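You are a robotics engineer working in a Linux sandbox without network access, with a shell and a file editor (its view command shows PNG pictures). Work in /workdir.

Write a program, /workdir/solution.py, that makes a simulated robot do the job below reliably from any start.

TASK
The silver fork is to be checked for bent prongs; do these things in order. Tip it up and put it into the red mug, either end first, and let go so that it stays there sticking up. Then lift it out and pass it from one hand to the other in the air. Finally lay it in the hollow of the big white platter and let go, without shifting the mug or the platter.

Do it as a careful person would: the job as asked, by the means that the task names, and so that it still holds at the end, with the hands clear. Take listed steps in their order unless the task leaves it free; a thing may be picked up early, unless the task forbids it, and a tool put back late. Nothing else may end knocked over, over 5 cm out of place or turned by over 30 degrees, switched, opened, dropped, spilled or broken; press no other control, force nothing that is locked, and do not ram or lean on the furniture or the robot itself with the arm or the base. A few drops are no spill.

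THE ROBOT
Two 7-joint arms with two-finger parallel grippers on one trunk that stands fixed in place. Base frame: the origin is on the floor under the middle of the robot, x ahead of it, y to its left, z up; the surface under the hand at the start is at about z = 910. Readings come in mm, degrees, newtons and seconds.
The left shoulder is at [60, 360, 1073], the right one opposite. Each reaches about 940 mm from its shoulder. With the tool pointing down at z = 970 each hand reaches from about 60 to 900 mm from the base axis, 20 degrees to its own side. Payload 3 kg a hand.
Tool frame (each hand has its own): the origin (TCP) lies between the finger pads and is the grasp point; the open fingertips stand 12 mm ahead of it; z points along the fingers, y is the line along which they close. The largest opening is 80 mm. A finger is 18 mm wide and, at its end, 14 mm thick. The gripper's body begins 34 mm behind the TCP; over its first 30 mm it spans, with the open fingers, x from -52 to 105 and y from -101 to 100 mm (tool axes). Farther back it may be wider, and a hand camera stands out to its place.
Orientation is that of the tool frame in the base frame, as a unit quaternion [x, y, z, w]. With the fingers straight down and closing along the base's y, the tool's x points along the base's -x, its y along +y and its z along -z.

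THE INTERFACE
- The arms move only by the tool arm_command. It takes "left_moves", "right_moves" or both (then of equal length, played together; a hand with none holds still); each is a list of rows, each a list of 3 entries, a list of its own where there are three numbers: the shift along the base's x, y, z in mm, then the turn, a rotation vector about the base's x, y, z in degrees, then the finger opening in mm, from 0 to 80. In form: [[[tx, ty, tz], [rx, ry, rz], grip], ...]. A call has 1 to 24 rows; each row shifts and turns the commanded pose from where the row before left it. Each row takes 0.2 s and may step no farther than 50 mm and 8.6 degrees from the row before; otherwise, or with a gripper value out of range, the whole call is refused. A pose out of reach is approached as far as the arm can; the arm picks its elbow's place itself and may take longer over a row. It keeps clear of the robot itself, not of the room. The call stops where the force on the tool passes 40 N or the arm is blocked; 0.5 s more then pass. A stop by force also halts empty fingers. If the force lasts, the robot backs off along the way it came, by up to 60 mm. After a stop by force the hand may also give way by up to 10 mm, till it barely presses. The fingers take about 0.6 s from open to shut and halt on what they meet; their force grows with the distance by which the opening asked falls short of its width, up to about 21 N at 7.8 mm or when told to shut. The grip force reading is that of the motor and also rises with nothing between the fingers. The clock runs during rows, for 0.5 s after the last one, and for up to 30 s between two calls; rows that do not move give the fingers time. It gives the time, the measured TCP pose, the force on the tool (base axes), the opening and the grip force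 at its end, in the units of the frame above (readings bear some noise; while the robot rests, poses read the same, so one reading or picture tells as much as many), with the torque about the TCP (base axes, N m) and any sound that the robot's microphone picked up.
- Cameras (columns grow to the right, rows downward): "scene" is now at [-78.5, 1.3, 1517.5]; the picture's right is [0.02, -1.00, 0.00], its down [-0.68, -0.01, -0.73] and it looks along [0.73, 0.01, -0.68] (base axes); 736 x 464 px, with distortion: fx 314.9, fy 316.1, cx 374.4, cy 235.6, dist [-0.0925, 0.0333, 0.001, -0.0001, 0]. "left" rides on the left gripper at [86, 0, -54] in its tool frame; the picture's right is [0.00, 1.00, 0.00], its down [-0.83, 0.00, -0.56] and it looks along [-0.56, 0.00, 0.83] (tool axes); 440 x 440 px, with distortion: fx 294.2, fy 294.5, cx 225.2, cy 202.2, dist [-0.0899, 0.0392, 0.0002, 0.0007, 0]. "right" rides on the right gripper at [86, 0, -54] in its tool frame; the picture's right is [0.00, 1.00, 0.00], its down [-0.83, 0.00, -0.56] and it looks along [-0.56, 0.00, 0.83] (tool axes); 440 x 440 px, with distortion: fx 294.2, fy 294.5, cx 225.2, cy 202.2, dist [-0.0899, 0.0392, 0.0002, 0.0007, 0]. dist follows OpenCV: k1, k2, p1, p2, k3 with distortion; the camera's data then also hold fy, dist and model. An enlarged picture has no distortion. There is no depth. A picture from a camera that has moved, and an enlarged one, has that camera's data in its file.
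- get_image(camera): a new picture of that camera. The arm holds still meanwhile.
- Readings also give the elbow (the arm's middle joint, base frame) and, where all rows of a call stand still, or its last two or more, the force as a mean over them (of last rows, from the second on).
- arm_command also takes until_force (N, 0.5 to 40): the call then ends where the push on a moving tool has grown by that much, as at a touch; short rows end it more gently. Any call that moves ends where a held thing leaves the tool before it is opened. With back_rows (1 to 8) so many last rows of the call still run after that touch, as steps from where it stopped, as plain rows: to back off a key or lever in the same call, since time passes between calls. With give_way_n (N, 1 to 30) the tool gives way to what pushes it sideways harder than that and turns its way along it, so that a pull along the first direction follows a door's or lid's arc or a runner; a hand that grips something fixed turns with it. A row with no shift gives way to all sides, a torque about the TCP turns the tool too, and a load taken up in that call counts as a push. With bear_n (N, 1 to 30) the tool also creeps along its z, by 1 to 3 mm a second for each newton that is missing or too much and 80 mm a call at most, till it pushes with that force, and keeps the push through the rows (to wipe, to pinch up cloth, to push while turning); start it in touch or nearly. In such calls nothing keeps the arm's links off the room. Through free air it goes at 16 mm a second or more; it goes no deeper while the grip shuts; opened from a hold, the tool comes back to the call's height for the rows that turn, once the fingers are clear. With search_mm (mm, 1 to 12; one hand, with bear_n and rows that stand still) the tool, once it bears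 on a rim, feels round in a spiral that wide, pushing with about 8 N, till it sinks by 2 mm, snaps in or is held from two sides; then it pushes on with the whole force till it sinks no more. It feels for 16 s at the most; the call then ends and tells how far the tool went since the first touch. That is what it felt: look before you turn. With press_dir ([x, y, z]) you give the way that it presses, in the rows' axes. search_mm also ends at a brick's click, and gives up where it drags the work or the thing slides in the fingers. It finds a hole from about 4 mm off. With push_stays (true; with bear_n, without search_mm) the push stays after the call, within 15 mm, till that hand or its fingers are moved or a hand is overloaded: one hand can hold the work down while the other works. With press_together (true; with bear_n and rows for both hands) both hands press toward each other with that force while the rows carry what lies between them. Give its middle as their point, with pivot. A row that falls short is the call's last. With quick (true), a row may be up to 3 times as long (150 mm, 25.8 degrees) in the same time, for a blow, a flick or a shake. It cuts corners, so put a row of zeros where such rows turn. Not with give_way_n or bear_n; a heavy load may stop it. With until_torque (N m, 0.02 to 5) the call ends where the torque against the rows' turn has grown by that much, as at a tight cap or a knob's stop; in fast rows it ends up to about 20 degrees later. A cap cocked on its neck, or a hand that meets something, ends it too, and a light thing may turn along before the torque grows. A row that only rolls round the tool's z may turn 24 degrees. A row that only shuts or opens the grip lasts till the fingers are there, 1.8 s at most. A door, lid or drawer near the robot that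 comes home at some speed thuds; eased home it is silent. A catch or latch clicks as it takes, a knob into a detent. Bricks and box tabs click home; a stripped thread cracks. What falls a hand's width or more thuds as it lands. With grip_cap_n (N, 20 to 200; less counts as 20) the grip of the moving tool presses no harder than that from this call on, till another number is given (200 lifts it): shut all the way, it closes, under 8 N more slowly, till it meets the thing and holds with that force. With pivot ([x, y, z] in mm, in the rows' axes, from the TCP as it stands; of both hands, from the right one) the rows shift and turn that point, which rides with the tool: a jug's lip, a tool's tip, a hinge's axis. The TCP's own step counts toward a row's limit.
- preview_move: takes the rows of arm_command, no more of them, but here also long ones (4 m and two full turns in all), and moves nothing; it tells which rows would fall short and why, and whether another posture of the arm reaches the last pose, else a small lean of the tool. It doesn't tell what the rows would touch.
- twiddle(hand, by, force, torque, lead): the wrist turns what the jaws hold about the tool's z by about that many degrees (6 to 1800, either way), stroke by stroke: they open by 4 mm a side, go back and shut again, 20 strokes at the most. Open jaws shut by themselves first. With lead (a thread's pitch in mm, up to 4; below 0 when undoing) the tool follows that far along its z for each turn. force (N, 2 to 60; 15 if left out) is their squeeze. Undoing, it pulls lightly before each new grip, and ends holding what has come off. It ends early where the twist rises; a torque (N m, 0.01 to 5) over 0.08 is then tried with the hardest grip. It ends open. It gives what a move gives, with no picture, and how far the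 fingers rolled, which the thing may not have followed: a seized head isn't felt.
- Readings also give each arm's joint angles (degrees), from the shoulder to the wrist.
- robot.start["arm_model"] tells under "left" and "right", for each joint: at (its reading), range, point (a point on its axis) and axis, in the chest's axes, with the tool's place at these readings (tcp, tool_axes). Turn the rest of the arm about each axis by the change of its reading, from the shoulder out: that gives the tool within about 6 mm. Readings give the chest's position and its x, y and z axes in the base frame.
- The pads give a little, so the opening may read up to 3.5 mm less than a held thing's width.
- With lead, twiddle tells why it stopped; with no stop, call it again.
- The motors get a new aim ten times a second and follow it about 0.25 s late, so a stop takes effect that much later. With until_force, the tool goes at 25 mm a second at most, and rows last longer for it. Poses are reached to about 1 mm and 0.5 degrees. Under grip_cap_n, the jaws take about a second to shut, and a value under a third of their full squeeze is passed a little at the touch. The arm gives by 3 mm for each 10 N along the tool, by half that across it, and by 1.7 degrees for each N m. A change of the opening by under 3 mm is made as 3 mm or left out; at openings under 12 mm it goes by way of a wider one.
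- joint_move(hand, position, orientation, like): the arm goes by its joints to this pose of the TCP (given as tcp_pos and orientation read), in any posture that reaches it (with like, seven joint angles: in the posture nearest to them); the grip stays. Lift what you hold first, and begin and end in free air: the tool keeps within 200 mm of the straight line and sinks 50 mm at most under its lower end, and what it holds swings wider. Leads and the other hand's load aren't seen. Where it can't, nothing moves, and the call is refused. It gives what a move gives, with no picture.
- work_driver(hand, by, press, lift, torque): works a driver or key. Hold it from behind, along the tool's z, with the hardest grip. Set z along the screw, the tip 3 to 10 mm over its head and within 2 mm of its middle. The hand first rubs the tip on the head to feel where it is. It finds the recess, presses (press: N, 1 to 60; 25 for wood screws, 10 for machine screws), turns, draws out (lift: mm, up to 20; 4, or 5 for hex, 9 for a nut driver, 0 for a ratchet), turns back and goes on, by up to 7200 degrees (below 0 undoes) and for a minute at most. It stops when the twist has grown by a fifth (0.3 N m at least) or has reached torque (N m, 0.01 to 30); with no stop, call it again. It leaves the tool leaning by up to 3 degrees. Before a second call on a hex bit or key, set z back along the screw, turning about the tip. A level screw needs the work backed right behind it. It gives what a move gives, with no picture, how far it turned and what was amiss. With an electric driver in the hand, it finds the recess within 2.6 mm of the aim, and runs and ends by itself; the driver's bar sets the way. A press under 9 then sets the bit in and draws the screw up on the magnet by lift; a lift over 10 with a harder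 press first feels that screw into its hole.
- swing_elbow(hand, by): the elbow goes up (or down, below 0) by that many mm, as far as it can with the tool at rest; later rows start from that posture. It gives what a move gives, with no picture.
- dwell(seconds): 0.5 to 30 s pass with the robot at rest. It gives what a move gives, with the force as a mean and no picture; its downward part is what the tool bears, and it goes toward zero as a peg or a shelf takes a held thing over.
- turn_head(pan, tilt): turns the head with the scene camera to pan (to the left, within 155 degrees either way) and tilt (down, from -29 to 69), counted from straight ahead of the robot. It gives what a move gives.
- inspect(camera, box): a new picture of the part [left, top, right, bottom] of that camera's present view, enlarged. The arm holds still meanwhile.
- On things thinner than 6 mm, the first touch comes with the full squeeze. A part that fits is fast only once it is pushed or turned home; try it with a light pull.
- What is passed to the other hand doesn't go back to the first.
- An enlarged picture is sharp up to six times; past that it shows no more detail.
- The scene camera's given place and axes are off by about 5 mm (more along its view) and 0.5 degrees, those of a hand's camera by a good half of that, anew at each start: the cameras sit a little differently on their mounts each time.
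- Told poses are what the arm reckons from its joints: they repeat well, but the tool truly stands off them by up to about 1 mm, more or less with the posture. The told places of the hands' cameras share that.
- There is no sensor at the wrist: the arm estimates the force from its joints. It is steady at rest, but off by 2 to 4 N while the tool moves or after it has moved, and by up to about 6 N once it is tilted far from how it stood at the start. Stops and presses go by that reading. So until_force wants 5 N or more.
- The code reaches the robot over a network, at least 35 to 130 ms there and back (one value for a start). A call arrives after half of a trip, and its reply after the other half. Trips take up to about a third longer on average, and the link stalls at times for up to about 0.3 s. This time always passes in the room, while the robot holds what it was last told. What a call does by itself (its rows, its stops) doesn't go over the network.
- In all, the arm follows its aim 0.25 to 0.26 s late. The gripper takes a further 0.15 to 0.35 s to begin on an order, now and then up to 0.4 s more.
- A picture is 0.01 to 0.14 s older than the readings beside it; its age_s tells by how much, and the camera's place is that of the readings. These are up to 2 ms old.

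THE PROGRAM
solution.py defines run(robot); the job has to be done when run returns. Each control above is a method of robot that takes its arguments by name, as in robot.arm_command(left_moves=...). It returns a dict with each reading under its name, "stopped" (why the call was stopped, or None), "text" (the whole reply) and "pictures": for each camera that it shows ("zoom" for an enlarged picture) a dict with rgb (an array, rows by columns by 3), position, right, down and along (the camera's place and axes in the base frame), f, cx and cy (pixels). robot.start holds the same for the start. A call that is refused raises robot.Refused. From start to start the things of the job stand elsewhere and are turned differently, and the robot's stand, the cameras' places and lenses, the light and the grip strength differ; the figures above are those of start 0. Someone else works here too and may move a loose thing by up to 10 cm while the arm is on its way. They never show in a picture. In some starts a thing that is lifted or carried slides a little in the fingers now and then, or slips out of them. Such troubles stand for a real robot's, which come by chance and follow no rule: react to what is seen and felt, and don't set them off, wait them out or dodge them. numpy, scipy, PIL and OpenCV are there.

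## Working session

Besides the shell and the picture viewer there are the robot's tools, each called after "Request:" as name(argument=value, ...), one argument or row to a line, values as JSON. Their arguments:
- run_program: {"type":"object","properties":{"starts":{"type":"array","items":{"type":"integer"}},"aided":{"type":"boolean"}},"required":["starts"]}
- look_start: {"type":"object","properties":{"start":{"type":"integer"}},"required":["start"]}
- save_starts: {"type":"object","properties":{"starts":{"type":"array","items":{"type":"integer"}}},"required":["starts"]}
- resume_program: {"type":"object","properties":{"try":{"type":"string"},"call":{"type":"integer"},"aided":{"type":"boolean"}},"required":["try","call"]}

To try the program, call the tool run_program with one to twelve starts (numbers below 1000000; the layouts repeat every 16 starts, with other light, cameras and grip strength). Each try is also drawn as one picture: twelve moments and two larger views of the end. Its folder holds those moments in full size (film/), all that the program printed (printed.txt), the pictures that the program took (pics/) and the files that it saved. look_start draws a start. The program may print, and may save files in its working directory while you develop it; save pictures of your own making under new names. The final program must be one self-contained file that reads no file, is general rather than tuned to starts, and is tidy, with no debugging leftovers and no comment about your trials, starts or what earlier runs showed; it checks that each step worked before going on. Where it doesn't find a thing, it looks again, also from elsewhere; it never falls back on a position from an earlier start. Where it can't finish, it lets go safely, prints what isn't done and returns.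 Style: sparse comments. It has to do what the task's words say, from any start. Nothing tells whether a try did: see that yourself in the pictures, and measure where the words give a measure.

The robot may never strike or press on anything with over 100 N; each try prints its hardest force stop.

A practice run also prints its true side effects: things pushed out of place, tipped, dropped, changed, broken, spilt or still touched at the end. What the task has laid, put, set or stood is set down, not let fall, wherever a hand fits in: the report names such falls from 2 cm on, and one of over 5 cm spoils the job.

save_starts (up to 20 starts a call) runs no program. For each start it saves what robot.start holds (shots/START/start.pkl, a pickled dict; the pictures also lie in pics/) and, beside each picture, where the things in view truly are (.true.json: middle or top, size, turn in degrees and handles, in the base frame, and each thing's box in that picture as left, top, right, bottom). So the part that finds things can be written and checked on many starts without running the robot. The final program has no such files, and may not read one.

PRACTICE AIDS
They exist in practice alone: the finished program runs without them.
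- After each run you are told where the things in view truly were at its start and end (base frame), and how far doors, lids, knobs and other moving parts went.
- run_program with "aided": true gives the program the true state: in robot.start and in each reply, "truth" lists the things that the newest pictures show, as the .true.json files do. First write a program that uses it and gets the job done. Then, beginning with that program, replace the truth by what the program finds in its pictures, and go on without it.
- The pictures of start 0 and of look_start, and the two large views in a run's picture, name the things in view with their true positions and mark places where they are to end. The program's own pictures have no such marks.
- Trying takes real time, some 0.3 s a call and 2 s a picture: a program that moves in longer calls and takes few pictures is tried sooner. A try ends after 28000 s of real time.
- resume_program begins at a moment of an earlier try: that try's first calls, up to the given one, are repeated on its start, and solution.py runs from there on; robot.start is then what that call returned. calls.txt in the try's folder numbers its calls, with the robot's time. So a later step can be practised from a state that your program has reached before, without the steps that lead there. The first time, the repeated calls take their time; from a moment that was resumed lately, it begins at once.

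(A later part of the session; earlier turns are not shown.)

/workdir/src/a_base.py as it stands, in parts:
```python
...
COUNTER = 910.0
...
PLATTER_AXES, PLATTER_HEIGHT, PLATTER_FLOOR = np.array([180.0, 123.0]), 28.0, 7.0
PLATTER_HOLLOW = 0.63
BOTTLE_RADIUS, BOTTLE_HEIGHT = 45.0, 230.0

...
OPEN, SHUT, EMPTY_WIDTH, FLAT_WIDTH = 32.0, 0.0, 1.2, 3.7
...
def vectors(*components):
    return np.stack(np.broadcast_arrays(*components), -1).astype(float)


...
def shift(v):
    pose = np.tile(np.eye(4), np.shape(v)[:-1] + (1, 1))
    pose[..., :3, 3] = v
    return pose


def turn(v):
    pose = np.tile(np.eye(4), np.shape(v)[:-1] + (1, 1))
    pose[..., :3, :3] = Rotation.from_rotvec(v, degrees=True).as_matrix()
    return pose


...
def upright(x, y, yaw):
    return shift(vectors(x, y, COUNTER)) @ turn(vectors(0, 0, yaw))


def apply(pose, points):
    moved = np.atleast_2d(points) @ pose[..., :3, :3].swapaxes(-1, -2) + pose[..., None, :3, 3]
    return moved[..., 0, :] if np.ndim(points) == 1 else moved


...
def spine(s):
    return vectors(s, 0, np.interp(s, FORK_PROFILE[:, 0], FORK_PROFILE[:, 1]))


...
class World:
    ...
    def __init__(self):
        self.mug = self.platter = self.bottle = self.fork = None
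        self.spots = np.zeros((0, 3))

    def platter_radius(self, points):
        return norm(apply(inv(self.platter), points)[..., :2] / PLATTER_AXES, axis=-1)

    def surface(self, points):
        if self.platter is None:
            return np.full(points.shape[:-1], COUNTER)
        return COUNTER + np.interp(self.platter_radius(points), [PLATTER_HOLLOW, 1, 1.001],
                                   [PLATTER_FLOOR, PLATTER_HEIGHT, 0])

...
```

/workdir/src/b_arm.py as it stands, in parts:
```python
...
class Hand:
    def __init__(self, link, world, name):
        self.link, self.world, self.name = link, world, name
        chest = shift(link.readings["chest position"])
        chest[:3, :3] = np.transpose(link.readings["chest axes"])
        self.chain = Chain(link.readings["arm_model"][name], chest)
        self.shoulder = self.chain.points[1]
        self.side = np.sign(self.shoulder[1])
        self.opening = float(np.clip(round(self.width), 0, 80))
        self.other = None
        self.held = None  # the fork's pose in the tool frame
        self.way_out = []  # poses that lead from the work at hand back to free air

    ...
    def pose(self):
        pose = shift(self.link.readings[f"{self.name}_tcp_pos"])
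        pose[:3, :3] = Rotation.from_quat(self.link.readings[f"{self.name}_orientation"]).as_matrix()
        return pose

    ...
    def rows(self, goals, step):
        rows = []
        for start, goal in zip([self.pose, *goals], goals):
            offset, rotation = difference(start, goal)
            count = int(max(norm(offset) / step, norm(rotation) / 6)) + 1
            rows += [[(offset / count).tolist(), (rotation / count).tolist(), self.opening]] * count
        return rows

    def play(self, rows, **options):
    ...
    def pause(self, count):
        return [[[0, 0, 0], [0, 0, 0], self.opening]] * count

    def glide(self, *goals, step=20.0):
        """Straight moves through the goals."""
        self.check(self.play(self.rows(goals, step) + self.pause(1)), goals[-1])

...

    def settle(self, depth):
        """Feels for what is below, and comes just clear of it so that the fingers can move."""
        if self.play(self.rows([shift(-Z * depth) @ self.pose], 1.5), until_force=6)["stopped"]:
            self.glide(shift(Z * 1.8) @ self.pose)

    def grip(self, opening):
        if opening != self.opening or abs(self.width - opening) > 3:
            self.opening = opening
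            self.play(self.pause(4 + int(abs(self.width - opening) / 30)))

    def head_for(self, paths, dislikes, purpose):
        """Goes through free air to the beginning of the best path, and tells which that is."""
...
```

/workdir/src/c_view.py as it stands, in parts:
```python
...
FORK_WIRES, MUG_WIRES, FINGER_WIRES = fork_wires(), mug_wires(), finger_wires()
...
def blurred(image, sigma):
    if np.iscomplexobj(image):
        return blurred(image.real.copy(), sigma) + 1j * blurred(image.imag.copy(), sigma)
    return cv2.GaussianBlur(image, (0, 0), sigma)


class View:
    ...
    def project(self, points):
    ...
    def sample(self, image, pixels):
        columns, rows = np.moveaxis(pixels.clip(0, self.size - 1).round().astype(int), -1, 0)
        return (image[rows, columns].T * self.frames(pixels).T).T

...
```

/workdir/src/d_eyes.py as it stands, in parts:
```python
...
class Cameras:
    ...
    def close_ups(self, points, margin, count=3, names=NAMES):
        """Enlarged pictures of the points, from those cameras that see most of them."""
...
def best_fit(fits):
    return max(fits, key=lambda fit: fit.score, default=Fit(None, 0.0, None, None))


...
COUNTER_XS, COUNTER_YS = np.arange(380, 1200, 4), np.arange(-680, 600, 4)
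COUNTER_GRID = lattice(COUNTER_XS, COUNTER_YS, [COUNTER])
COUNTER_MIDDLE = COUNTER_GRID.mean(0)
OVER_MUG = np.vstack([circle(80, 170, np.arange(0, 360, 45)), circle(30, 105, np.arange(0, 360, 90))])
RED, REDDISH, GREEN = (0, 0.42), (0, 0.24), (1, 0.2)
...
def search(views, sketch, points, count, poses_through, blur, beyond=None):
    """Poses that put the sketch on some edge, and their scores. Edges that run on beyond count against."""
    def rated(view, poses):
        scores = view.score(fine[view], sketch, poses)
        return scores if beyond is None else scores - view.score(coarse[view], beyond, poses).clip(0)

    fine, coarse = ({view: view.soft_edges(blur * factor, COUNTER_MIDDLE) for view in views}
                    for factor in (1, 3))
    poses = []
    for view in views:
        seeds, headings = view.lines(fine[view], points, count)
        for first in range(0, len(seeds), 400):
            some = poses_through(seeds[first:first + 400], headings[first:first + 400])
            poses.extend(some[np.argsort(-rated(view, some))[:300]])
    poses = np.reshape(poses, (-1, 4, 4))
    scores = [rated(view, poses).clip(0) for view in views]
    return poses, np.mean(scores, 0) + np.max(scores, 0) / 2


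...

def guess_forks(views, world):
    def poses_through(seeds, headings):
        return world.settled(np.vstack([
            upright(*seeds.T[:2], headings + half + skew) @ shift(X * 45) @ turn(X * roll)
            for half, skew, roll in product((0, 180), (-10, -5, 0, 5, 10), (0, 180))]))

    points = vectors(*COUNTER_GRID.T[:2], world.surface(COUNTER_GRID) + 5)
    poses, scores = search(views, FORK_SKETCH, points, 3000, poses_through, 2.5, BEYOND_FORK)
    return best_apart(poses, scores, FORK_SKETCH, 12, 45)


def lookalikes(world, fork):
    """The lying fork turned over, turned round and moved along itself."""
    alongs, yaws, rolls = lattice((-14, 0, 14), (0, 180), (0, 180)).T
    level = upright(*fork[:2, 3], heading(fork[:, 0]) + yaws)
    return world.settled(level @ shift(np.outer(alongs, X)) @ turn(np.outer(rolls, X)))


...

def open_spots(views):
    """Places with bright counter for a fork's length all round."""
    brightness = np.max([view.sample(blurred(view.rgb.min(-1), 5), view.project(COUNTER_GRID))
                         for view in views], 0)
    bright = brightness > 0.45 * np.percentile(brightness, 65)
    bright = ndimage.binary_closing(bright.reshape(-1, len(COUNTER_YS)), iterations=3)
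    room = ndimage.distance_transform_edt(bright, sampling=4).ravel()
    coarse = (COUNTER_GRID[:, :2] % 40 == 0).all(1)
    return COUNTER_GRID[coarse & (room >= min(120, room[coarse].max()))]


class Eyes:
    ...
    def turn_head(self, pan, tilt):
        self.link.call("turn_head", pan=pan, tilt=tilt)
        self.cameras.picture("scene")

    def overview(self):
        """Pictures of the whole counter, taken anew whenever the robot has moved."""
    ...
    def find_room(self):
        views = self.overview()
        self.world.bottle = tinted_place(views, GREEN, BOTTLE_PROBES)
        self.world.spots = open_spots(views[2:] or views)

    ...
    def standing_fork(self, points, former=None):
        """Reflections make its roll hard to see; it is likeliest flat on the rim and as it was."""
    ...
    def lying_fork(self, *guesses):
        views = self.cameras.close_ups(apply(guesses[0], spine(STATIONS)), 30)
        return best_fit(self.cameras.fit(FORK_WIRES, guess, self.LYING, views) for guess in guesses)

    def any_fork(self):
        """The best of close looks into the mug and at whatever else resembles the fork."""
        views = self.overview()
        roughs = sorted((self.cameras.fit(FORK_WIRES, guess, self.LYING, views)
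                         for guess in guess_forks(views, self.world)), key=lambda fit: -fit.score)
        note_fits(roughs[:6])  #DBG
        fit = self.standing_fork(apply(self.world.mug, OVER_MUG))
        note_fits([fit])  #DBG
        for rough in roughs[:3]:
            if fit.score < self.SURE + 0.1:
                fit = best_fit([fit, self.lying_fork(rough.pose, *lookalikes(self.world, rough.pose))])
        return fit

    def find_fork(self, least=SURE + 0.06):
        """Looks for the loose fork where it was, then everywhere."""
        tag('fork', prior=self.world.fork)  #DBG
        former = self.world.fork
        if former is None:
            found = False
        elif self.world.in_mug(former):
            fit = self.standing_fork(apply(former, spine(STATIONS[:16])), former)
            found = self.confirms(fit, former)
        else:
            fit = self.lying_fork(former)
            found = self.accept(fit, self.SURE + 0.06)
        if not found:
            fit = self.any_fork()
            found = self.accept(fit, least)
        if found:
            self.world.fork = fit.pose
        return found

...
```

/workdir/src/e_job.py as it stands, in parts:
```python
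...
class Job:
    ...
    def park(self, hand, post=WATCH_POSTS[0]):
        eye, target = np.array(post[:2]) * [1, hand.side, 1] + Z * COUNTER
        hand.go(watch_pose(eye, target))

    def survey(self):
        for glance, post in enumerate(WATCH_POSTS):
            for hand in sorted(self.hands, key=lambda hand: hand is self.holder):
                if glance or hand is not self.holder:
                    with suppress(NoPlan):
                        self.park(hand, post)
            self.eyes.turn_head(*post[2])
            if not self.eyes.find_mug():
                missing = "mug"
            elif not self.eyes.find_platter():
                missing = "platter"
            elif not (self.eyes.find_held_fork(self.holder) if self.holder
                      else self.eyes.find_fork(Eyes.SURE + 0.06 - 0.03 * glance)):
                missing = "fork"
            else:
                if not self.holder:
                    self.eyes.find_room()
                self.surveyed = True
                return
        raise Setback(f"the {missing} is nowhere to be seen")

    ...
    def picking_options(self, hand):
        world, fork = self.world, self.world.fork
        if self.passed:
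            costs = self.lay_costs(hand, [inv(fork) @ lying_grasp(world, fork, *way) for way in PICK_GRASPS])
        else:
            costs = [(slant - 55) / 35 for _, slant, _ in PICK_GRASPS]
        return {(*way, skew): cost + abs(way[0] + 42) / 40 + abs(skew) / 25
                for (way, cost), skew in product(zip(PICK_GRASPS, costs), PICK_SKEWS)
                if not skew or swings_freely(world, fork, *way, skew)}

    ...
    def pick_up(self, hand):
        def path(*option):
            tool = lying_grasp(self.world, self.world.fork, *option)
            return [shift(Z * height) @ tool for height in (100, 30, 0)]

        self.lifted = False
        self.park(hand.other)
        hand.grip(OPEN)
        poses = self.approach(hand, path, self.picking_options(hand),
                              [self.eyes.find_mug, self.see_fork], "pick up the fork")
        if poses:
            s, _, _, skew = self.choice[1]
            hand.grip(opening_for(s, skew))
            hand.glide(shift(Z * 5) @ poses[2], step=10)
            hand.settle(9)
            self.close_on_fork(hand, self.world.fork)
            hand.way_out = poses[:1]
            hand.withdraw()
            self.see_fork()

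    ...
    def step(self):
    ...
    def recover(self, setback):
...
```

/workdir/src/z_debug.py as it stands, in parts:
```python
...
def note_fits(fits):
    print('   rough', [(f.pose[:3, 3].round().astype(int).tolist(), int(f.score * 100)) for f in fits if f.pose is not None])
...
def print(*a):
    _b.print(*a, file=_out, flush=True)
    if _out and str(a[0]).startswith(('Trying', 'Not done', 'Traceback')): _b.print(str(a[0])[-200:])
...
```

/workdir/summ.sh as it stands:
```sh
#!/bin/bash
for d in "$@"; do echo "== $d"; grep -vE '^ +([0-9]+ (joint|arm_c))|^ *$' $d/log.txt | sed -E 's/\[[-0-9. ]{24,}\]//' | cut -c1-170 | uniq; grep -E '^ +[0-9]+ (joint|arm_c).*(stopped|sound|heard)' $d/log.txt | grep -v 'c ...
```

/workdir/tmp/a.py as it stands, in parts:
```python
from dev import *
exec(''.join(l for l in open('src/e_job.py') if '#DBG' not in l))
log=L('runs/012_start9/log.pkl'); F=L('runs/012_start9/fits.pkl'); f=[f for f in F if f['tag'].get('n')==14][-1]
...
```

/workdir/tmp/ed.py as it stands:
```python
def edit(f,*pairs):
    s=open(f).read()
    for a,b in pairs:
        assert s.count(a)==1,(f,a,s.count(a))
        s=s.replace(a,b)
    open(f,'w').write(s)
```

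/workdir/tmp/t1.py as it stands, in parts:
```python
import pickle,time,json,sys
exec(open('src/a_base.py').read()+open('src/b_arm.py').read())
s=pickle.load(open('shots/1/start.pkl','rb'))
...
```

View /workdir/tmp/v.png

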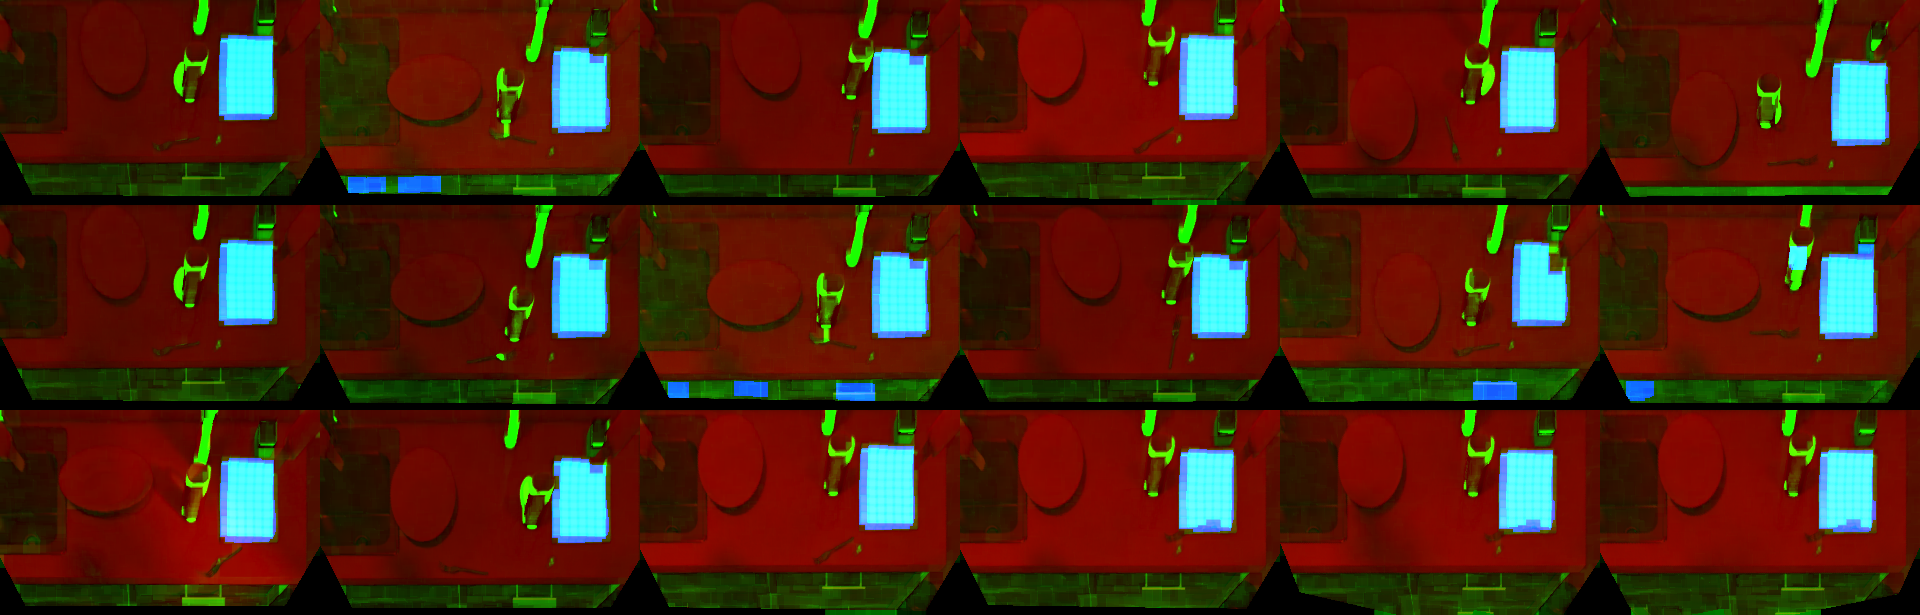

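```bash
cd /workdir && ./py - <<'E'
from tmp.ed import edit
edit('src/a_base.py',
('BOTTLE_RADIUS, BOTTLE_HEIGHT = 45.0, 230.0','BOTTLE_RADIUS, BOTTLE_HEIGHT, TOWEL_HEIGHT = 45.0, 230.0, 6.0'),
('''        self.spots = np.zeros((0, 3))
''','''        self.fork_lost_at = None
        self.spots = np.zeros((0, 3))
        self.towel_corners = np.zeros((2, 2))

    def on_towel(self, points, margin=0.0):
        low, high = self.towel_corners
        return ((points[..., :2] > low - margin) & (points[..., :2] < high + margin)).all(-1)
'''),
('''        if self.platter is None:
            return np.full(points.shape[:-1], COUNTER)
        return COUNTER + np.interp(self.platter_radius(points), [PLATTER_HOLLOW, 1, 1.001],
                                   [PLATTER_FLOOR, PLATTER_HEIGHT, 0])''','''        heights = COUNTER + TOWEL_HEIGHT * self.on_towel(points)
        if self.platter is None:
            return heights
        return heights + np.interp(self.platter_radius(points), [PLATTER_HOLLOW, 1, 1.001],
                                   [PLATTER_FLOOR, PLATTER_HEIGHT, 0])'''))
edit('src/b_arm.py',
('''            self.held = None
            raise Mishap''','''            self.held, self.world.fork_lost_at = None, (self.pose @ self.held)[:3, 3]
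            raise Mishap'''),
('''    def settle(self, depth):''','''    def settle(self, depth, lowest=0.0):'''),
('''        if self.play(self.rows([shift(-Z * depth) @ self.pose], 1.5), until_force=6)["stopped"]:
            self.glide(shift(Z * 1.8) @ self.pose)
''','''        touched = self.play(self.rows([shift(-Z * depth) @ self.pose], 1.5), until_force=6)["stopped"]
        self.glide(shift(Z * max(1.8 if touched else 0, lowest - self.pose[2, 3])) @ self.pose)
'''))
edit('src/e_job.py',
('hand.settle(9)','hand.settle(9, lowest=poses[2][2, 3])'),
('Eyes.SURE + 0.06 - 0.03 * glance','Eyes.SURE + 0.07 - 0.02 * glance'),
('''        return {(*way, skew): cost + abs(way[0] + 42) / 40 + abs(skew) / 25
''','''        # On cloth, only the raised neck can be pinched without the cloth.
        best, weight = (-5, 4) if world.on_towel(apply(fork, spine(-42)), 25) else (-42, 1)
        return {(*way, skew): cost + weight * (abs(way[0] - best) / 40 + abs(skew) / 25)
'''))
edit('src/d_eyes.py',
('COUNTER_MIDDLE = COUNTER_GRID.mean(0)\n',''),
('blur * factor, COUNTER_MIDDLE)','blur * factor, points.mean(0))'),
('def guess_forks(views, world):','def guess_forks(views, world, places):'),
('vectors(*COUNTER_GRID.T[:2], world.surface(COUNTER_GRID) + 5)','vectors(*places.T[:2], world.surface(places) + 5)'),
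('''def open_spots(views):
    """Places with bright counter for a fork's length all round."""
    brightness = np.max([view.sample(blurred(view.rgb.min(-1), 5), view.project(COUNTER_GRID))
                         for view in views], 0)
    bright = brightness > 0.45 * np.percentile(brightness, 65)
    bright = ndimage.binary_closing(bright.reshape(-1, len(COUNTER_YS)), iterations=3)
    room = ndimage.distance_transform_edt(bright, sampling=4).ravel()
''','''def from_above(views, sigma):
    colours = [view.sample(blurred(view.rgb, sigma), view.project(COUNTER_GRID)) for view in views]
    return np.max(colours, 0).reshape(len(COUNTER_XS), -1, 3)


def towel_corners(views):
    """The corners of the largest patch with green stripes."""
    green = np.log(from_above(views, 1.5) + 25) @ [-1, 2, -1]
    striped = ndimage.grey_closing(green, 11) - ndimage.grey_opening(green, 11) > 0.07
    patches = ndimage.label(ndimage.binary_opening(striped, np.ones((21, 21))))[0].ravel()
    if not patches.any():
        return np.zeros((2, 2))
    places = COUNTER_GRID[patches == np.bincount(patches[patches > 0]).argmax(), :2]
    return np.percentile(places, [0.5, 99.5], axis=0)


def open_spots(views, world):
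    """Places with bare counter for a fork's length all round."""
    brightness = from_above(views, 5).min(-1)
    bright = ndimage.binary_closing(brightness > 0.45 * np.percentile(brightness, 65), iterations=3)
    bare = bright & ~world.on_towel(COUNTER_GRID).reshape(bright.shape)
    room = ndimage.distance_transform_edt(bare, sampling=4).ravel()
'''),
('''        self.world.spots = open_spots(views[2:] or views)''','''        head_views = [view for view in views if view.camera == 0] or views
        self.world.towel_corners = towel_corners(head_views)
        self.world.spots = open_spots(head_views, self.world)'''),
('''    def any_fork(self):
        """The best of close looks into the mug and at whatever else resembles the fork."""
        views = self.overview()
        roughs = sorted((self.cameras.fit(FORK_WIRES, guess, self.LYING, views)
                         for guess in guess_forks(views, self.world)), key=lambda fit: -fit.score)
        note_fits(roughs[:6])  #DBG
        fit = self.standing_fork(apply(self.world.mug, OVER_MUG))
        note_fits([fit])  #DBG
        for rough in roughs[:3]:
            if fit.score < self.SURE + 0.1:
                fit = best_fit([fit, self.lying_fork(rough.pose, *lookalikes(self.world, rough.pose))])
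        return fit
''','''    def forks_among(self, places, views):
        guesses = guess_forks(views, self.world, places) if views else []
        roughs = [self.cameras.fit(FORK_WIRES, guess, self.LYING, views) for guess in guesses]
        note_fits(sorted(roughs, key=lambda fit: -fit.score)[:4])  #DBG
        for rough in sorted(roughs, key=lambda fit: -fit.score)[:3]:
            yield self.lying_fork(rough.pose, *lookalikes(self.world, rough.pose))

    def fork_sightings(self):
        """Close looks at what resembles the fork: in the mug, where it was lost, and anywhere."""
        yield self.standing_fork(apply(self.world.mug, OVER_MUG))
        if self.world.fork_lost_at is not None:
            nearest = np.argsort(norm((COUNTER_GRID - self.world.fork_lost_at)[:, :2], axis=1))
            places = COUNTER_GRID[nearest[:7000]]
            yield from self.forks_among(places, self.cameras.close_ups(places[::40], 50))
        yield from self.forks_among(COUNTER_GRID, self.overview())
'''),
('''            fit = self.any_fork()
''','''            if former is not None:
                self.world.fork_lost_at = former[:3, 3]
            fit = best_fit([])
            for sighting in self.fork_sightings():
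                fit = best_fit([fit, sighting])
                if fit.score > self.SURE + 0.1:
                    break
'''),
('def find_fork(self, least=SURE + 0.06)','def find_fork(self, least=SURE + 0.07)'))
edit('src/e_job.py',
('''            self.eyes.turn_head(*post[2])
''','''            self.eyes.turn_head(*post[2])
            if not (glance or self.holder):
                self.eyes.find_room()
'''),
('''                if not self.holder:
                    self.eyes.find_room()
''',''))
E
cat > src/t_drop.py <<'E'
def _run(robot):
    job = Job(robot); rng = np.random.default_rng(int(robot.start['left_tcp_pos'][0] * 10))
    def until(done):
        for _ in range(6):
            try: job.step()
            except Setback as e: job.recover(e)
            if done(): return True
    for where in ('towel', 'mug', 'platter', 'towel edge', 'rim'):
        if not until(lambda: job.holder and job.surveyed): print('RESULT FAILED'); return
        w, h = job.world, job.holder; job.park(h.other); lo, hi = w.towel_corners; print('towel', lo, hi)
        p = {'towel': [lo[0] + 90, hi[1] - 70], 'towel edge': [lo[0] + 10, hi[1] - 20], 'mug': w.mug[:2, 3] + rng.normal(size=2) * 20,
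             'platter': w.platter[:2, 3] + [-30, -40], 'rim': w.platter[:2, 3] + [-90, -100]}[where]
        ps = [[shift(Z * (150 if where == 'mug' else 110)) @ upright(*p, y) @ turn(Y * rng.uniform(0, 25)) @ turn(X * rng.uniform(-30, 30)) @ inv(h.held)] for y in rng.uniform(0, 360, 12)]
        ps += [[q[0] @ h.held @ turn(X * 180) @ inv(h.held)] for q in ps]
        h.head_for(ps, rng.uniform(0, 1, 24), 'drop'); w.fork_lost_at = (h.pose @ h.held)[:3, 3]; h.held = None; h.grip(OPEN); h.play(h.pause(5))
        print('RESULT dropped', where); job.surveyed = False; job.failures.clear()
    print('RESULT', until(lambda: job.holder and job.surveyed))
E
./build.sh debug t_drop.py
```

```text
(no output)
```

Request:
run_program(
  starts=[5,9,2],
  aided=true,
)

```text
start 5: the program ran to its end; ended at 1982 s after 952 calls; force stops 0; side effects: none; picture: runs/016_start5/film.png
truly, at the start (base frame, mm): fork middle [629.0, -304.0, 921.0], turned 152.0 degrees; mug top [896.0, -231.0, 917.0], turned -40.0 degrees; serving platter middle [710.0, 72.0, 924.0], turned 148.0 degrees
truly, at the end (base frame, mm): fork middle [623.0, -9.0, 919.0], turned -44.0 degrees; mug top [896.0, -231.0, 917.0], turned -40.0 degrees; serving platter middle [710.0, 72.0, 924.0], turned 148.0 degrees
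truly, parts that move: top sink unit drawer slides from 0 (shut) to 475 (open) mm: 0 at the start, 0 to 0 on the way, 0 at the end; second sink unit drawer slides from 0 (shut) to 475 (open) mm: 0 at the start, 0 to 0 on the way, 0 at the end; third sink unit drawer slides from 0 (shut) to 475 (open) mm: 0 at the start, 0 to 0 on the way, 0 at the end; tap spout turns from 0 (shut) to 60 (open) degrees: 0 at the start, 0 to 0 on the way, 0 at the end
Trying again: the fork is out of sight.
Trying again: the fork is out of sight.
Trying again: the fork is nowhere to be seen.
Trying again: the fork is nowhere to be seen.
Trying again: the fork is nowhere to be seen.
Trying again: the fork is nowhere to be seen.
Trying again: the fork is nowhere to be seen.
Trying again: the fork is nowhere to be seen.

start 9: the program ran to its end; ended at 359 s after 275 calls; force stops 0; side effects: fork is still touched; picture: runs/016_start9/film.png
truly, at the start (base frame, mm): fork middle [545.0, -169.0, 921.0], turned -87.0 degrees; mug top [719.0, -68.0, 917.0], turned -145.0 degrees; serving platter middle [689.0, 173.0, 924.0], turned 176.0 degrees; mug middle [704.0, -78.0, 957.0], turned -145.0 degrees; tea towel middle [778.0, -443.0, 913.0], its own corners [[611.0, -329.0, 911.0], [613.0, -334.0, 913.0], [620.0, -333.0, 914.0], [624.0, -333.0, 916.0]], 27% lying open
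truly, at the end (base frame, mm): fork middle [606.0, 60.0, 1040.0], turned 29.0 degrees; mug top [719.0, -68.0, 917.0], turned -145.0 degrees; serving platter middle [689.0, 173.0, 924.0], turned 176.0 degrees; mug middle [704.0, -78.0, 957.0], turned -145.0 degrees
truly, parts that move: top sink unit drawer slides from 0 (shut) to 475 (open) mm: 0 at the start, 0 to 0 on the way, 0 at the end; second sink unit drawer slides from 0 (shut) to 475 (open) mm: 0 at the start, 0 to 0 on the way, 0 at the end; third sink unit drawer slides from 0 (shut) to 475 (open) mm: 0 at the start, 0 to 0 on the way, 0 at the end

start 2: the program ran to its end; ended at 1466 s after 637 calls; force stops 0; side effects: none; picture: runs/016_start2/film.png
truly, at the start (base frame, mm): fork middle [552.0, 21.0, 921.0], turned 84.0 degrees; mug top [756.0, -249.0, 917.0], turned 53.0 degrees; serving platter middle [820.0, 177.0, 924.0], turned 0.0 degrees; mug middle [767.0, -235.0, 957.0], turned 53.0 degrees
truly, at the end (base frame, mm): fork middle [771.0, -400.0, 924.0], turned 154.0 degrees; mug top [756.0, -249.0, 917.0], turned 53.0 degrees; serving platter middle [820.0, 177.0, 924.0], turned 0.0 degrees; mug middle [767.0, -235.0, 957.0], turned 53.0 degrees
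truly, parts that move: top sink unit drawer slides from 0 (shut) to 475 (open) mm: 0 at the start, 0 to 0 on the way, 0 at the end; second sink unit drawer slides from 0 (shut) to 475 (open) mm: 0 at the start, 0 to 0 on the way, 0 at the end; tap spout turns from 0 (shut) to 60 (open) degrees: 0 at the start, 0 to 0 on the way, 0 at the end
Trying again: the fork is nowhere to be seen.
Trying again: the fork is nowhere to be seen.
Trying again: the fork is nowhere to be seen.
Trying again: the fork is nowhere to be seen.
Trying again: the fork is nowhere to be seen.
Trying again: the fork is nowhere to be seen.
```

```bash
cd /workdir; ./summ.sh runs/016_start* | grep -vE '(mug|platter|None)  OK|^   go |OK 0.[6-9].*moved [0-5]$' | cut -c1-150
```

```text
== runs/016_start2
   rough [([552, 20, 908], 65), ([754, 293, 925], 39), ([1133, -10, 923], 39), ([1136, -19, 923], 38)]
   fit 3 fork  OK 0.76 [551.  20. 909.] 84 err [-1, 1, -1, -2, 0, 0] 
PLAN right pick up the fork [-42, 55, 180, 0]
towel [ 676. -544.] [1008. -324.]
RESULT dropped towel
   rough [([772, -400, 914], 50), ([667, -456, 927], 41), ([813, -440, 915], 39), ([769, -327, 909], 38)]
   rough [([662, -426, 923], 43), ([1137, -17, 925], 40), ([1138, -11, 923], 39), ([1135, -346, 923], 38)]
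   fit 11 fork  REJECT 0.55 [ 773. -400.  913.] 154 err [-2, -1, 0, 2, 1, 0] 
   rough [([772, -401, 914], 46), ([911, -333, 927], 37), ([890, -328, 910], 35), ([788, -442, 913], 35)]
   rough [([765, 304, 922], 43), ([1138, -354, 924], 37), ([1138, -36, 924], 36), ([1141, -307, 924], 34)]
   fit 14 fork  REJECT 0.52 [ 773. -400.  913.] 154 err [-1, 0, 0, 2, 1, 0] 
   rough [([782, -328, 909], 46), ([846, -439, 915], 43), ([781, -441, 914], 42), ([771, -328, 909], 42)]
   rough [([1122, 432, 912], 40), ([1136, -37, 924], 40), ([791, 305, 925], 39), ([1084, -220, 908], 36)]
   fit 17 fork  REJECT 0.44 [ 767. -330.  927.] 1 err [34, -61, 10, 41, -170, -3] 
Trying again: the fork is nowhere to be seen.
   rough [([771, -399, 913], 49), ([759, -332, 925], 44), ([665, -456, 926], 40), ([813, -440, 914], 39)]
   rough [([1131, -343, 924], 39), ([1139, 7, 924], 39), ([1132, -350, 910], 39), ([1136, -22, 923], 37)]
   fit 20 fork  REJECT 0.54 [ 773. -400.  913.] 154 err [-1, 0, 0, 2, 1, 0] 
   rough [([772, -400, 914], 46), ([911, -334, 928], 36), ([892, -328, 909], 36), ([787, -443, 913], 35)]
   rough [([1135, -349, 908], 40), ([1141, -44, 923], 37), ([1140, -306, 924], 36), ([1133, -7, 910], 35)]
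   fit 23 fork  REJECT 0.51 [ 772. -400.  913.] 154 err [-1, 0, -1, 1, 1, 0] 
   rough [([813, -440, 915], 44), ([770, -399, 915], 42), ([769, -328, 908], 42), ([753, -328, 909], 41)]
   rough [([1123, 425, 911], 42), ([1136, -39, 925], 40), ([767, 305, 925], 39), ([1140, -19, 909], 35)]
   fit 26 fork  REJECT 0.5 [ 770. -398.  915.] 154 err [2, -1, 2, 1, 1, 0] 
Trying again: the fork is nowhere to be seen.
   rough [([772, -399, 913], 49), ([759, -331, 927], 41), ([665, -456, 927], 40), ([666, -450, 910], 36)]
   rough [([1141, -21, 923], 39), ([659, -443, 927], 39), ([1132, -340, 924], 39), ([1136, -15, 923], 37)]
   fit 29 fork  REJECT 0.55 [ 773. -400.  912.] 154 err [-1, 0, -1, 3, 1, 0] 
   rough [([771, -400, 914], 47), ([666, -456, 925], 37), ([911, -334, 927], 35), ([817, -442, 911], 34)]
   rough [([1132, -348, 910], 40), ([1138, -44, 925], 38), ([1141, -307, 924], 35), ([1132, -9, 910], 35)]
   fit 32 fork  REJECT 0.52 [ 772. -400.  912.] 154 err [-1, 0, -1, 1, 1, 0] 
   rough [([769, -329, 908], 45), ([814, -440, 914], 44), ([770, -399, 915], 42), ([768, -328, 909], 42)]
   rough [([663, -459, 926], 43), ([1123, 425, 910], 40), ([1136, -38, 925], 40), ([1075, -207, 924], 33)]
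   fit 35 fork  REJECT 0.52 [ 770. -398.  914.] 154 err [1, -1, 1, 1, 1, 0] 
Trying again: the fork is nowhere to be seen.
   rough [([771, -399, 913], 49), ([770, -329, 908], 37), ([776, -330, 922], 36), ([908, -334, 927], 36)]
   rough [([760, 302, 921], 39), ([1140, -16, 923], 38), ([1132, -353, 909], 38), ([1138, -17, 923], 38)]
   fit 38 fork  REJECT 0.56 [ 772. -400.  912.] 154 err [-1, 0, -1, 2, 1, 0] 
   rough [([772, -400, 913], 47), ([909, -334, 927], 36), ([892, -328, 909], 35), ([844, -329, 925], 34)]
   rough [([1138, -347, 924], 38), ([1138, -46, 925], 36), ([1132, -306, 909], 35), ([1132, -11, 909], 34)]
   fit 41 fork  REJECT 0.51 [ 772. -400.  912.] 154 err [-1, 0, -1, 1, 0, 0] 
   rough [([771, -329, 908], 46), ([814, -440, 914], 45), ([770, -328, 908], 43), ([664, -456, 926], 40)]
   rough [([663, -447, 925], 44), ([1122, 420, 911], 42), ([1136, -37, 924], 40), ([790, 303, 927], 38)]
   fit 44 fork  REJECT 0.43 [ 786. -329.  909.] 3 err [17, -70, -8, 1, 5, -151] 
Trying again: the fork is nowhere to be seen.
   rough [([772, -399, 913], 49), ([809, -438, 916], 38), ([664, -448, 927], 37), ([770, -328, 908], 37)]
   rough [([662, -425, 923], 41), ([1136, -24, 924], 38), ([1134, -331, 908], 38), ([1138, -12, 923], 37)]
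   fit 47 fork  REJECT 0.54 [ 772. -399.  912.] 154 err [-1, 0, -1, 3, 1, 0] 
   rough [([772, -400, 913], 47), ([910, -334, 927], 36), ([891, -329, 910], 35), ([846, -329, 924], 34)]
   rough [([763, 301, 923], 42), ([1135, -353, 908], 40), ([1136, -351, 924], 39), ([1137, -44, 925], 37)]
   fit 50 fork  REJECT 0.52 [ 772. -400.  913.] 154 err [-1, 0, 0, 1, 0, 0] 
   rough [([769, -329, 908], 44), ([814, -440, 914], 44), ([769, -328, 908], 42), ([770, -399, 915], 42)]
   rough [([664, -447, 925], 42), ([1137, -35, 924], 40), ([1087, -222, 909], 36), ([1132, -44, 910], 34)]
   fit 53 fork  REJECT 0.44 [ 665. -463.  925.] 92 err [68, 102, 18, 153, -93, 5] 
Trying again: the fork is nowhere to be seen.
   rough [([772, -399, 913], 51), ([665, -456, 926], 40), ([756, -330, 923], 37), ([910, -334, 927], 36)]
   rough [([763, 301, 922], 40), ([1135, -23, 925], 37), ([1131, -340, 924], 37), ([1137, -14, 922], 37)]
   fit 56 fork  REJECT 0.55 [ 773. -400.  912.] 154 err [-1, 0, -1, 3, 1, 0] 
   rough [([771, -400, 913], 48), ([912, -333, 927], 36), ([665, -456, 926], 36), ([892, -329, 908], 35)]
   rough [([763, 298, 924], 42), ([1132, -353, 910], 39), ([1080, -213, 924], 36), ([1138, -38, 924], 36)]
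   fit 59 fork  REJECT 0.53 [ 772. -400.  912.] 154 err [-1, 0, -1, 1, 0, 0] 
   rough [([762, -329, 907], 45), ([813, -440, 914], 44), ([663, -462, 926], 44), ([770, -328, 908], 43)]
   rough [([663, -459, 925], 44), ([664, -447, 924], 43), ([1125, 429, 910], 40), ([1137, -36, 924], 40)]
   fit 62 fork  REJECT 0.45 [ 664. -464.  927.] 92 err [68, 104, 19, 153, -92, 7] 
Trying again: the fork is nowhere to be seen.
RESULT FAILED
cpu 1297 pics 570
== runs/016_start5
   rough [([628, -305, 909], 67), ([565, 345, 907], 45), ([612, -475, 922], 39), ([646, -319, 926], 34)]
   fit 3 fork  OK 0.7 [ 629. -305.  909.] 152 err [-1, 1, -1, 1, 0, 0] 
PLAN right pick up the fork [-42, 55, 180, 0]
towel [ 628. -608.] [ 968. -384.]
RESULT dropped towel
   rough [([712, -452, 914], 53), ([713, -381, 927], 42), ([752, -380, 910], 38), ([870, -491, 928], 37)]
   rough [([564, 345, 907], 44), ([1089, -217, 921], 43), ([609, -494, 925], 37), ([914, -318, 922], 26)]
   fit 11 fork  OK 0.6 [ 715. -454.  914.] -24 err [2, -1, 0, 1, 0, 0] 
PLAN right pick up the fork [6, 55, 180, 0]
   fit 13 fork  REJECT 0.55 [ 714. -453.  914.] -23 err [0, 0, 0, 1, 0, 1] moved 2
   rough [([714, -453, 914], 44), ([716, -380, 928], 37), ([876, -488, 928], 36), ([837, -382, 926], 32)]
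   rough [([1090, -213, 922], 45), ([1071, 386, 925], 44), ([875, -487, 929], 38), ([973, -286, 930], 36)]
   fit 13 fork  REJECT 0.55 [ 714. -452.  914.] -23 err [0, 0, 0, 2, 0, 1] moved 2
Trying again: the fork is out of sight.
PLAN right pick up the fork [6, 65, 0, 0]
   fit 18 fork  OK 0.59 [ 712. -452.  913.] -24 err [-1, -1, -1, 0, 0, 0] moved 2
   fit 21 fork right OK 0.58 [ 712. -452. 1015.] -24 err [-2, 0, -1, -1, 2, 0] moved 1
towel [ 616. -604.] [ 948. -380.]
RESULT dropped mug
   rough [([876, -291, 909], 63), ([898, -307, 926], 41), ([794, -381, 924], 39), ([813, -382, 914], 33)]
   fit 24 fork  OK 0.68 [ 877. -292.  909.] -25 err [1, 0, -1, -1, 0, 0] 
PLAN right pick up the fork [-55, 55, 180, 0]
   fit 26 fork  OK 0.59 [ 878. -291.  909.] -24 err [1, 0, -1, 0, 0, 1] moved 1
   fit 28 fork  REJECT 0.19 [ 874. -300.  907.] -19 err [22, 13, -3, 1, -1, 6] moved 20
   rough [([847, -301, 925], 46), ([698, -377, 909], 46), ([762, -381, 928], 46), ([753, -376, 912], 32)]
   rough [([847, -300, 927], 49), ([1070, 387, 925], 45), ([733, 398, 925], 38), ([1087, -105, 908], 35)]
   fit 28 fork  REJECT 0.54 [ 850. -303.  910.] -25 err [1, 1, 0, -1, 0, 0] moved 31
Trying again: the fork is out of sight.
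   fit 31 fork  REJECT 0.37 [ 857. -303.  906.] -23 err [7, 3, -4, 2, 1, 2] moved 25
   rough [([849, -303, 909], 63), ([817, -381, 909], 39), ([780, -380, 926], 35), ([815, -383, 913], 35)]
   fit 31 fork  OK 0.67 [ 849. -303.  909.] -25 err [0, 0, -1, 0, 0, 0] moved 32
PLAN right pick up the fork [-42, 55, 180, 0]
   fit 33 fork  OK 0.58 [ 849. -303.  909.] -25 err [0, 0, -1, -1, 0, 0] moved 1
   fit 35 fork  OK 0.58 [ 849. -303.  910.] -25 err [0, 0, 0, -2, 0, 0] moved 1
towel [ 620. -608.] [ 948. -380.]
RESULT dropped platter
   rough [([672, 36, 924], 68), ([670, 35, 923], 38), ([642, 31, 942], 27), ([680, 44, 917], 27)]
   fit 39 fork  OK 0.75 [673.  36. 924.] 19 err [1, 1, -1, 3, 0, 0] 
PLAN right pick up the fork [-42, 55, 180, 0]
towel [ 616. -608.] [ 948. -380.]
RESULT dropped towel edge
   rough [([624, -409, 911], 51), ([775, -380, 909], 41), ([725, -381, 908], 40), ([689, -384, 926], 33)]
   fit 47 fork  OK 0.62 [ 625. -410.  910.] 134 err [-1, 1, -1, 0, 1, 0] 
PLAN right pick up the fork [6, 55, 180, 0]
towel [ 620. -604.] [ 948. -380.]
RESULT dropped rim
   rough [([467, -132, 907], 42), ([619, -15, 911], 39), ([456, 98, 920], 34), ([607, -8, 910], 28)]
   rough [([567, 358, 923], 43), ([1091, -214, 920], 42), ([620, -12, 911], 40), ([1092, 75, 923], 37)]
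   fit 55 fork  REJECT 0.43 [619. -14. 911.] -43 err [1, 9, 6, 98, 0, 2] 
   rough [([621, -13, 910], 40), ([474, -12, 926], 30), ([475, -79, 926], 28), ([447, -132, 923], 26)]
   rough [([1090, -208, 922], 44), ([617, -13, 913], 40), ([687, 214, 948], 33), ([694, 250, 926], 31)]
   fit 58 fork  REJECT 0.44 [617. -14. 913.] -43 err [-2, 7, 4, 98, 0, 2] 
   rough [([622, -15, 910], 42), ([446, -29, 925], 37), ([447, -132, 924], 35), ([466, -168, 907], 34)]
   rough [([1079, 294, 910], 49), ([1074, 332, 924], 49), ([1086, -212, 924], 45), ([975, -213, 910], 43)]
   fit 61 fork  REJECT 0.44 [619. -14. 911.] -44 err [0, 9, 6, 98, 1, 0] 
Trying again: the fork is nowhere to be seen.
   rough [([467, -129, 907], 41), ([620, -16, 912], 39), ([456, 102, 924], 37), ([471, 23, 909], 35)]
   rough [([566, 350, 905], 42), ([1091, -218, 920], 41), ([619, -12, 911], 41), ([467, -122, 907], 41)]
   fit 64 fork  REJECT 0.42 [619. -14. 912.] -43 err [0, 8, 6, 98, 0, 2] 
   rough [([620, -17, 913], 39), ([593, 5, 926], 28), ([624, -26, 926], 25), ([477, -109, 909], 25)]
   rough [([1089, -210, 923], 43), ([620, -13, 911], 40), ([609, -479, 924], 34), ([1091, -201, 923], 32)]
   fit 67 fork  REJECT 0.43 [616. -14. 914.] -43 err [-2, 6, 3, 98, 0, 1] 
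   rough [([621, -14, 910], 42), ([463, -168, 909], 38), ([449, -128, 923], 36), ([445, -14, 910], 34)]
   rough [([1075, 339, 923], 49), ([975, -213, 909], 46), ([1080, 335, 909], 46), ([1087, -217, 924], 45)]
   fit 70 fork  REJECT 0.43 [620. -13. 910.] -43 err [0, 10, 8, 99, 0, 2] 
Trying again: the fork is nowhere to be seen.
   rough [([467, -129, 907], 41), ([619, -15, 911], 39), ([456, 103, 925], 33), ([646, -38, 929], 29)]
   rough [([1086, -213, 922], 43), ([565, 348, 907], 42), ([621, -9, 912], 40), ([606, -493, 928], 35)]
   fit 73 fork  REJECT 0.42 [618. -14. 912.] -43 err [-1, 8, 6, 100, 0, 2] 
   rough [([617, -14, 912], 41), ([474, -23, 926], 29), ([602, -5, 912], 27), ([448, -138, 923], 26)]
   rough [([1089, -212, 923], 43), ([622, -16, 912], 39), ([676, 216, 946], 33), ([699, 246, 908], 32)]
   fit 76 fork  REJECT 0.43 [617. -14. 914.] -43 err [-2, 7, 4, 98, 0, 2] 
   rough [([621, -14, 910], 42), ([446, -128, 924], 39), ([445, -12, 925], 36), ([465, -162, 908], 35)]
   rough [([1073, 325, 925], 47), ([980, -218, 924], 47), ([1087, -210, 924], 46), ([1080, 334, 909], 43)]
   fit 79 fork  REJECT 0.43 [620. -13. 910.] -43 err [0, 10, 7, 99, 1, 2] 
Trying again: the fork is nowhere to be seen.
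   rough [([467, -135, 907], 41), ([621, -15, 911], 39), ([455, 85, 924], 38), ([468, 43, 906], 38)]
   rough [([622, -13, 909], 42), ([1088, -213, 922], 40), ([612, -474, 923], 36), ([643, -32, 923], 32)]
   fit 82 fork  REJECT 0.43 [620. -14. 911.] -43 err [1, 9, 6, 98, 0, 2] 
   rough [([621, -15, 912], 39), ([474, -18, 926], 29), ([590, 7, 926], 27), ([603, -2, 910], 27)]
   rough [([1089, -211, 923], 42), ([619, -13, 912], 41), ([664, 216, 926], 34), ([700, 248, 908], 33)]
   fit 85 fork  REJECT 0.44 [616. -14. 914.] -43 err [-2, 6, 4, 98, 0, 1] 
   rough [([621, -13, 909], 41), ([446, -128, 924], 39), ([446, -21, 924], 36), ([465, -168, 908], 35)]
   rough [([1074, 327, 925], 47), ([974, -218, 910], 45), ([1086, -220, 924], 45), ([1079, 334, 909], 44)]
   fit 88 fork  REJECT 0.44 [619. -13. 911.] -43 err [0, 9, 7, 99, 0, 1] 
Trying again: the fork is nowhere to be seen.
   rough [([467, -124, 907], 41), ([620, -14, 911], 40), ([470, -92, 924], 37), ([472, -48, 908], 36)]
   rough [([566, 346, 905], 42), ([619, -12, 910], 41), ([1089, -211, 921], 39), ([1091, 78, 923], 39)]
   fit 91 fork  REJECT 0.42 [619. -14. 911.] -43 err [1, 9, 6, 97, 0, 2] 
   rough [([621, -15, 911], 39), ([594, 5, 926], 28), ([448, -136, 923], 26), ([605, -6, 911], 26)]
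   rough [([619, -12, 910], 41), ([1089, -207, 923], 41), ([675, 217, 945], 34), ([586, 10, 926], 30)]
   fit 94 fork  REJECT 0.42 [617. -14. 913.] -43 err [-1, 7, 5, 99, 0, 2] 
   rough [([621, -13, 909], 41), ([464, -168, 909], 38), ([446, -29, 924], 37), ([449, -133, 922], 32)]
   rough [([986, -219, 925], 51), ([1075, 328, 924], 47), ([1087, -212, 924], 44), ([570, 369, 921], 42)]
   fit 97 fork  REJECT 0.43 [621. -13. 909.] -43 err [1, 10, 8, 99, 0, 2] 
Trying again: the fork is nowhere to be seen.
   rough [([467, -133, 907], 42), ([620, -14, 910], 40), ([467, -38, 907], 39), ([469, 65, 905], 38)]
   rough [([467, -123, 907], 43), ([619, -12, 910], 41), ([1086, -214, 923], 40), ([611, -474, 924], 36)]
   fit 100 fork  REJECT 0.42 [619. -14. 912.] -43 err [0, 8, 6, 101, 0, 2] 
   rough [([618, -14, 912], 40), ([474, -17, 927], 29), ([589, 9, 925], 27), ([627, -28, 926], 26)]
   rough [([1088, -206, 924], 41), ([617, -11, 912], 39), ([666, 217, 927], 35), ([1089, -209, 923], 33)]
   fit 103 fork  REJECT 0.44 [617. -14. 913.] -43 err [-1, 7, 4, 98, 0, 2] 
   rough [([621, -14, 910], 40), ([463, -168, 909], 38), ([447, -19, 924], 36), ([450, -137, 922], 34)]
   rough [([1073, 329, 924], 49), ([980, -218, 924], 45), ([1086, -210, 924], 44), ([1079, 334, 909], 44)]
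   fit 106 fork  REJECT 0.43 [621. -13. 910.] -42 err [1, 10, 8, 100, 0, 2] 
Trying again: the fork is nowhere to be seen.
RESULT None
cpu 1651 pics 809
   288 arm_c right t 456.7 [652.2, -433.7, 1033.0] F [1.5, 0.1, 1.1] w 32.2 | fork [625.0, -409.0, 922.0] 134.0 2  heard: thud
== runs/016_start9
   rough [([544, -169, 909], 71), ([465, -112, 908], 44), ([544, -166, 909], 44), ([612, -426, 922], 42)]
   fit 3 fork  OK 0.79 [ 544. -169.  909.] -87 err [0, -1, -1, 0, 0, 0] 
PLAN right pick up the fork [-42, 55, 180, 0]
towel [ 612. -556.] [ 948. -332.]
RESULT dropped towel
   rough [([846, -333, 925], 43), ([718, -426, 930], 42), ([826, -328, 909], 38), ([614, -425, 925], 38)]
   fit 11 fork  OK 0.66 [ 718. -401.  914.] -107 err [1, -1, 1, 0, -1, 0] 
PLAN right pick up the fork [6, 55, 180, 0]
towel [ 620.   -552.62] [ 948. -332.]
RESULT dropped mug
   rough [([731, -174, 908], 58), ([725, -182, 908], 36), ([729, 48, 928], 26), ([633, 54, 927], 26)]
   fit 19 fork  OK 0.65 [ 731. -173.  909.] 48 err [0, 0, -1, -1, 0, 0] 
PLAN right pick up the fork [-42, 65, 0, 0]
towel [ 620. -556.] [ 948. -332.]
RESULT dropped platter
   rough [([656, 132, 924], 68), ([468, 47, 906], 43), ([468, 103, 906], 42), ([664, 141, 922], 37)]
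   fit 27 fork  OK 0.78 [656. 133. 924.] 48 err [0, 1, -1, 3, 0, 0] 
PLAN right pick up the fork [-42, 55, 0, 0]
   fit 28 mug  REJECT 0.2 [721. -68. 910.] -145 err [-1, 1, 0, 0, 0, 0] 
   fit 28 mug  REJECT 0.33 [721. -69. 910.] 0 err [-1, 2, 0, 0, 0, 145] 
towel [ 620. -556.] [ 948. -332.]
RESULT dropped towel edge
   rough [([624, -347, 912], 64), ([787, -332, 925], 41), ([770, -428, 929], 37), ([613, -456, 927], 37)]
   fit 35 fork  OK 0.68 [ 625. -347.  911.] -42 err [0, 0, -1, -1, 0, 0] 
PLAN right pick up the fork [-42, 55, 180, 0]
towel [ 620. -556.] [ 952. -332.]
RESULT dropped rim
   rough [([469, -66, 906], 43), ([469, -10, 906], 42), ([603, 64, 927], 40), ([607, 55, 923], 40)]
   fit 43 fork  OK 0.71 [605.  58. 929.] 30 err [0, 0, -1, 3, 0, 0] 
PLAN right pick up the fork [-42, 55, 0, 0]
   fit 48 fork right OK 0.55 [ 606.   59. 1027.] 30 err [1, 1, -2, 6, 0, 1] moved 1
RESULT True
cpu 197 pics 192
   41 arm_c right t 65.5 [716.2, -364.1, 1040.8] F [0.1, 1.5, 2.2] w 32.7 | fork [718.0, -401.0, 924.0] -107.0 2  heard: thud
```

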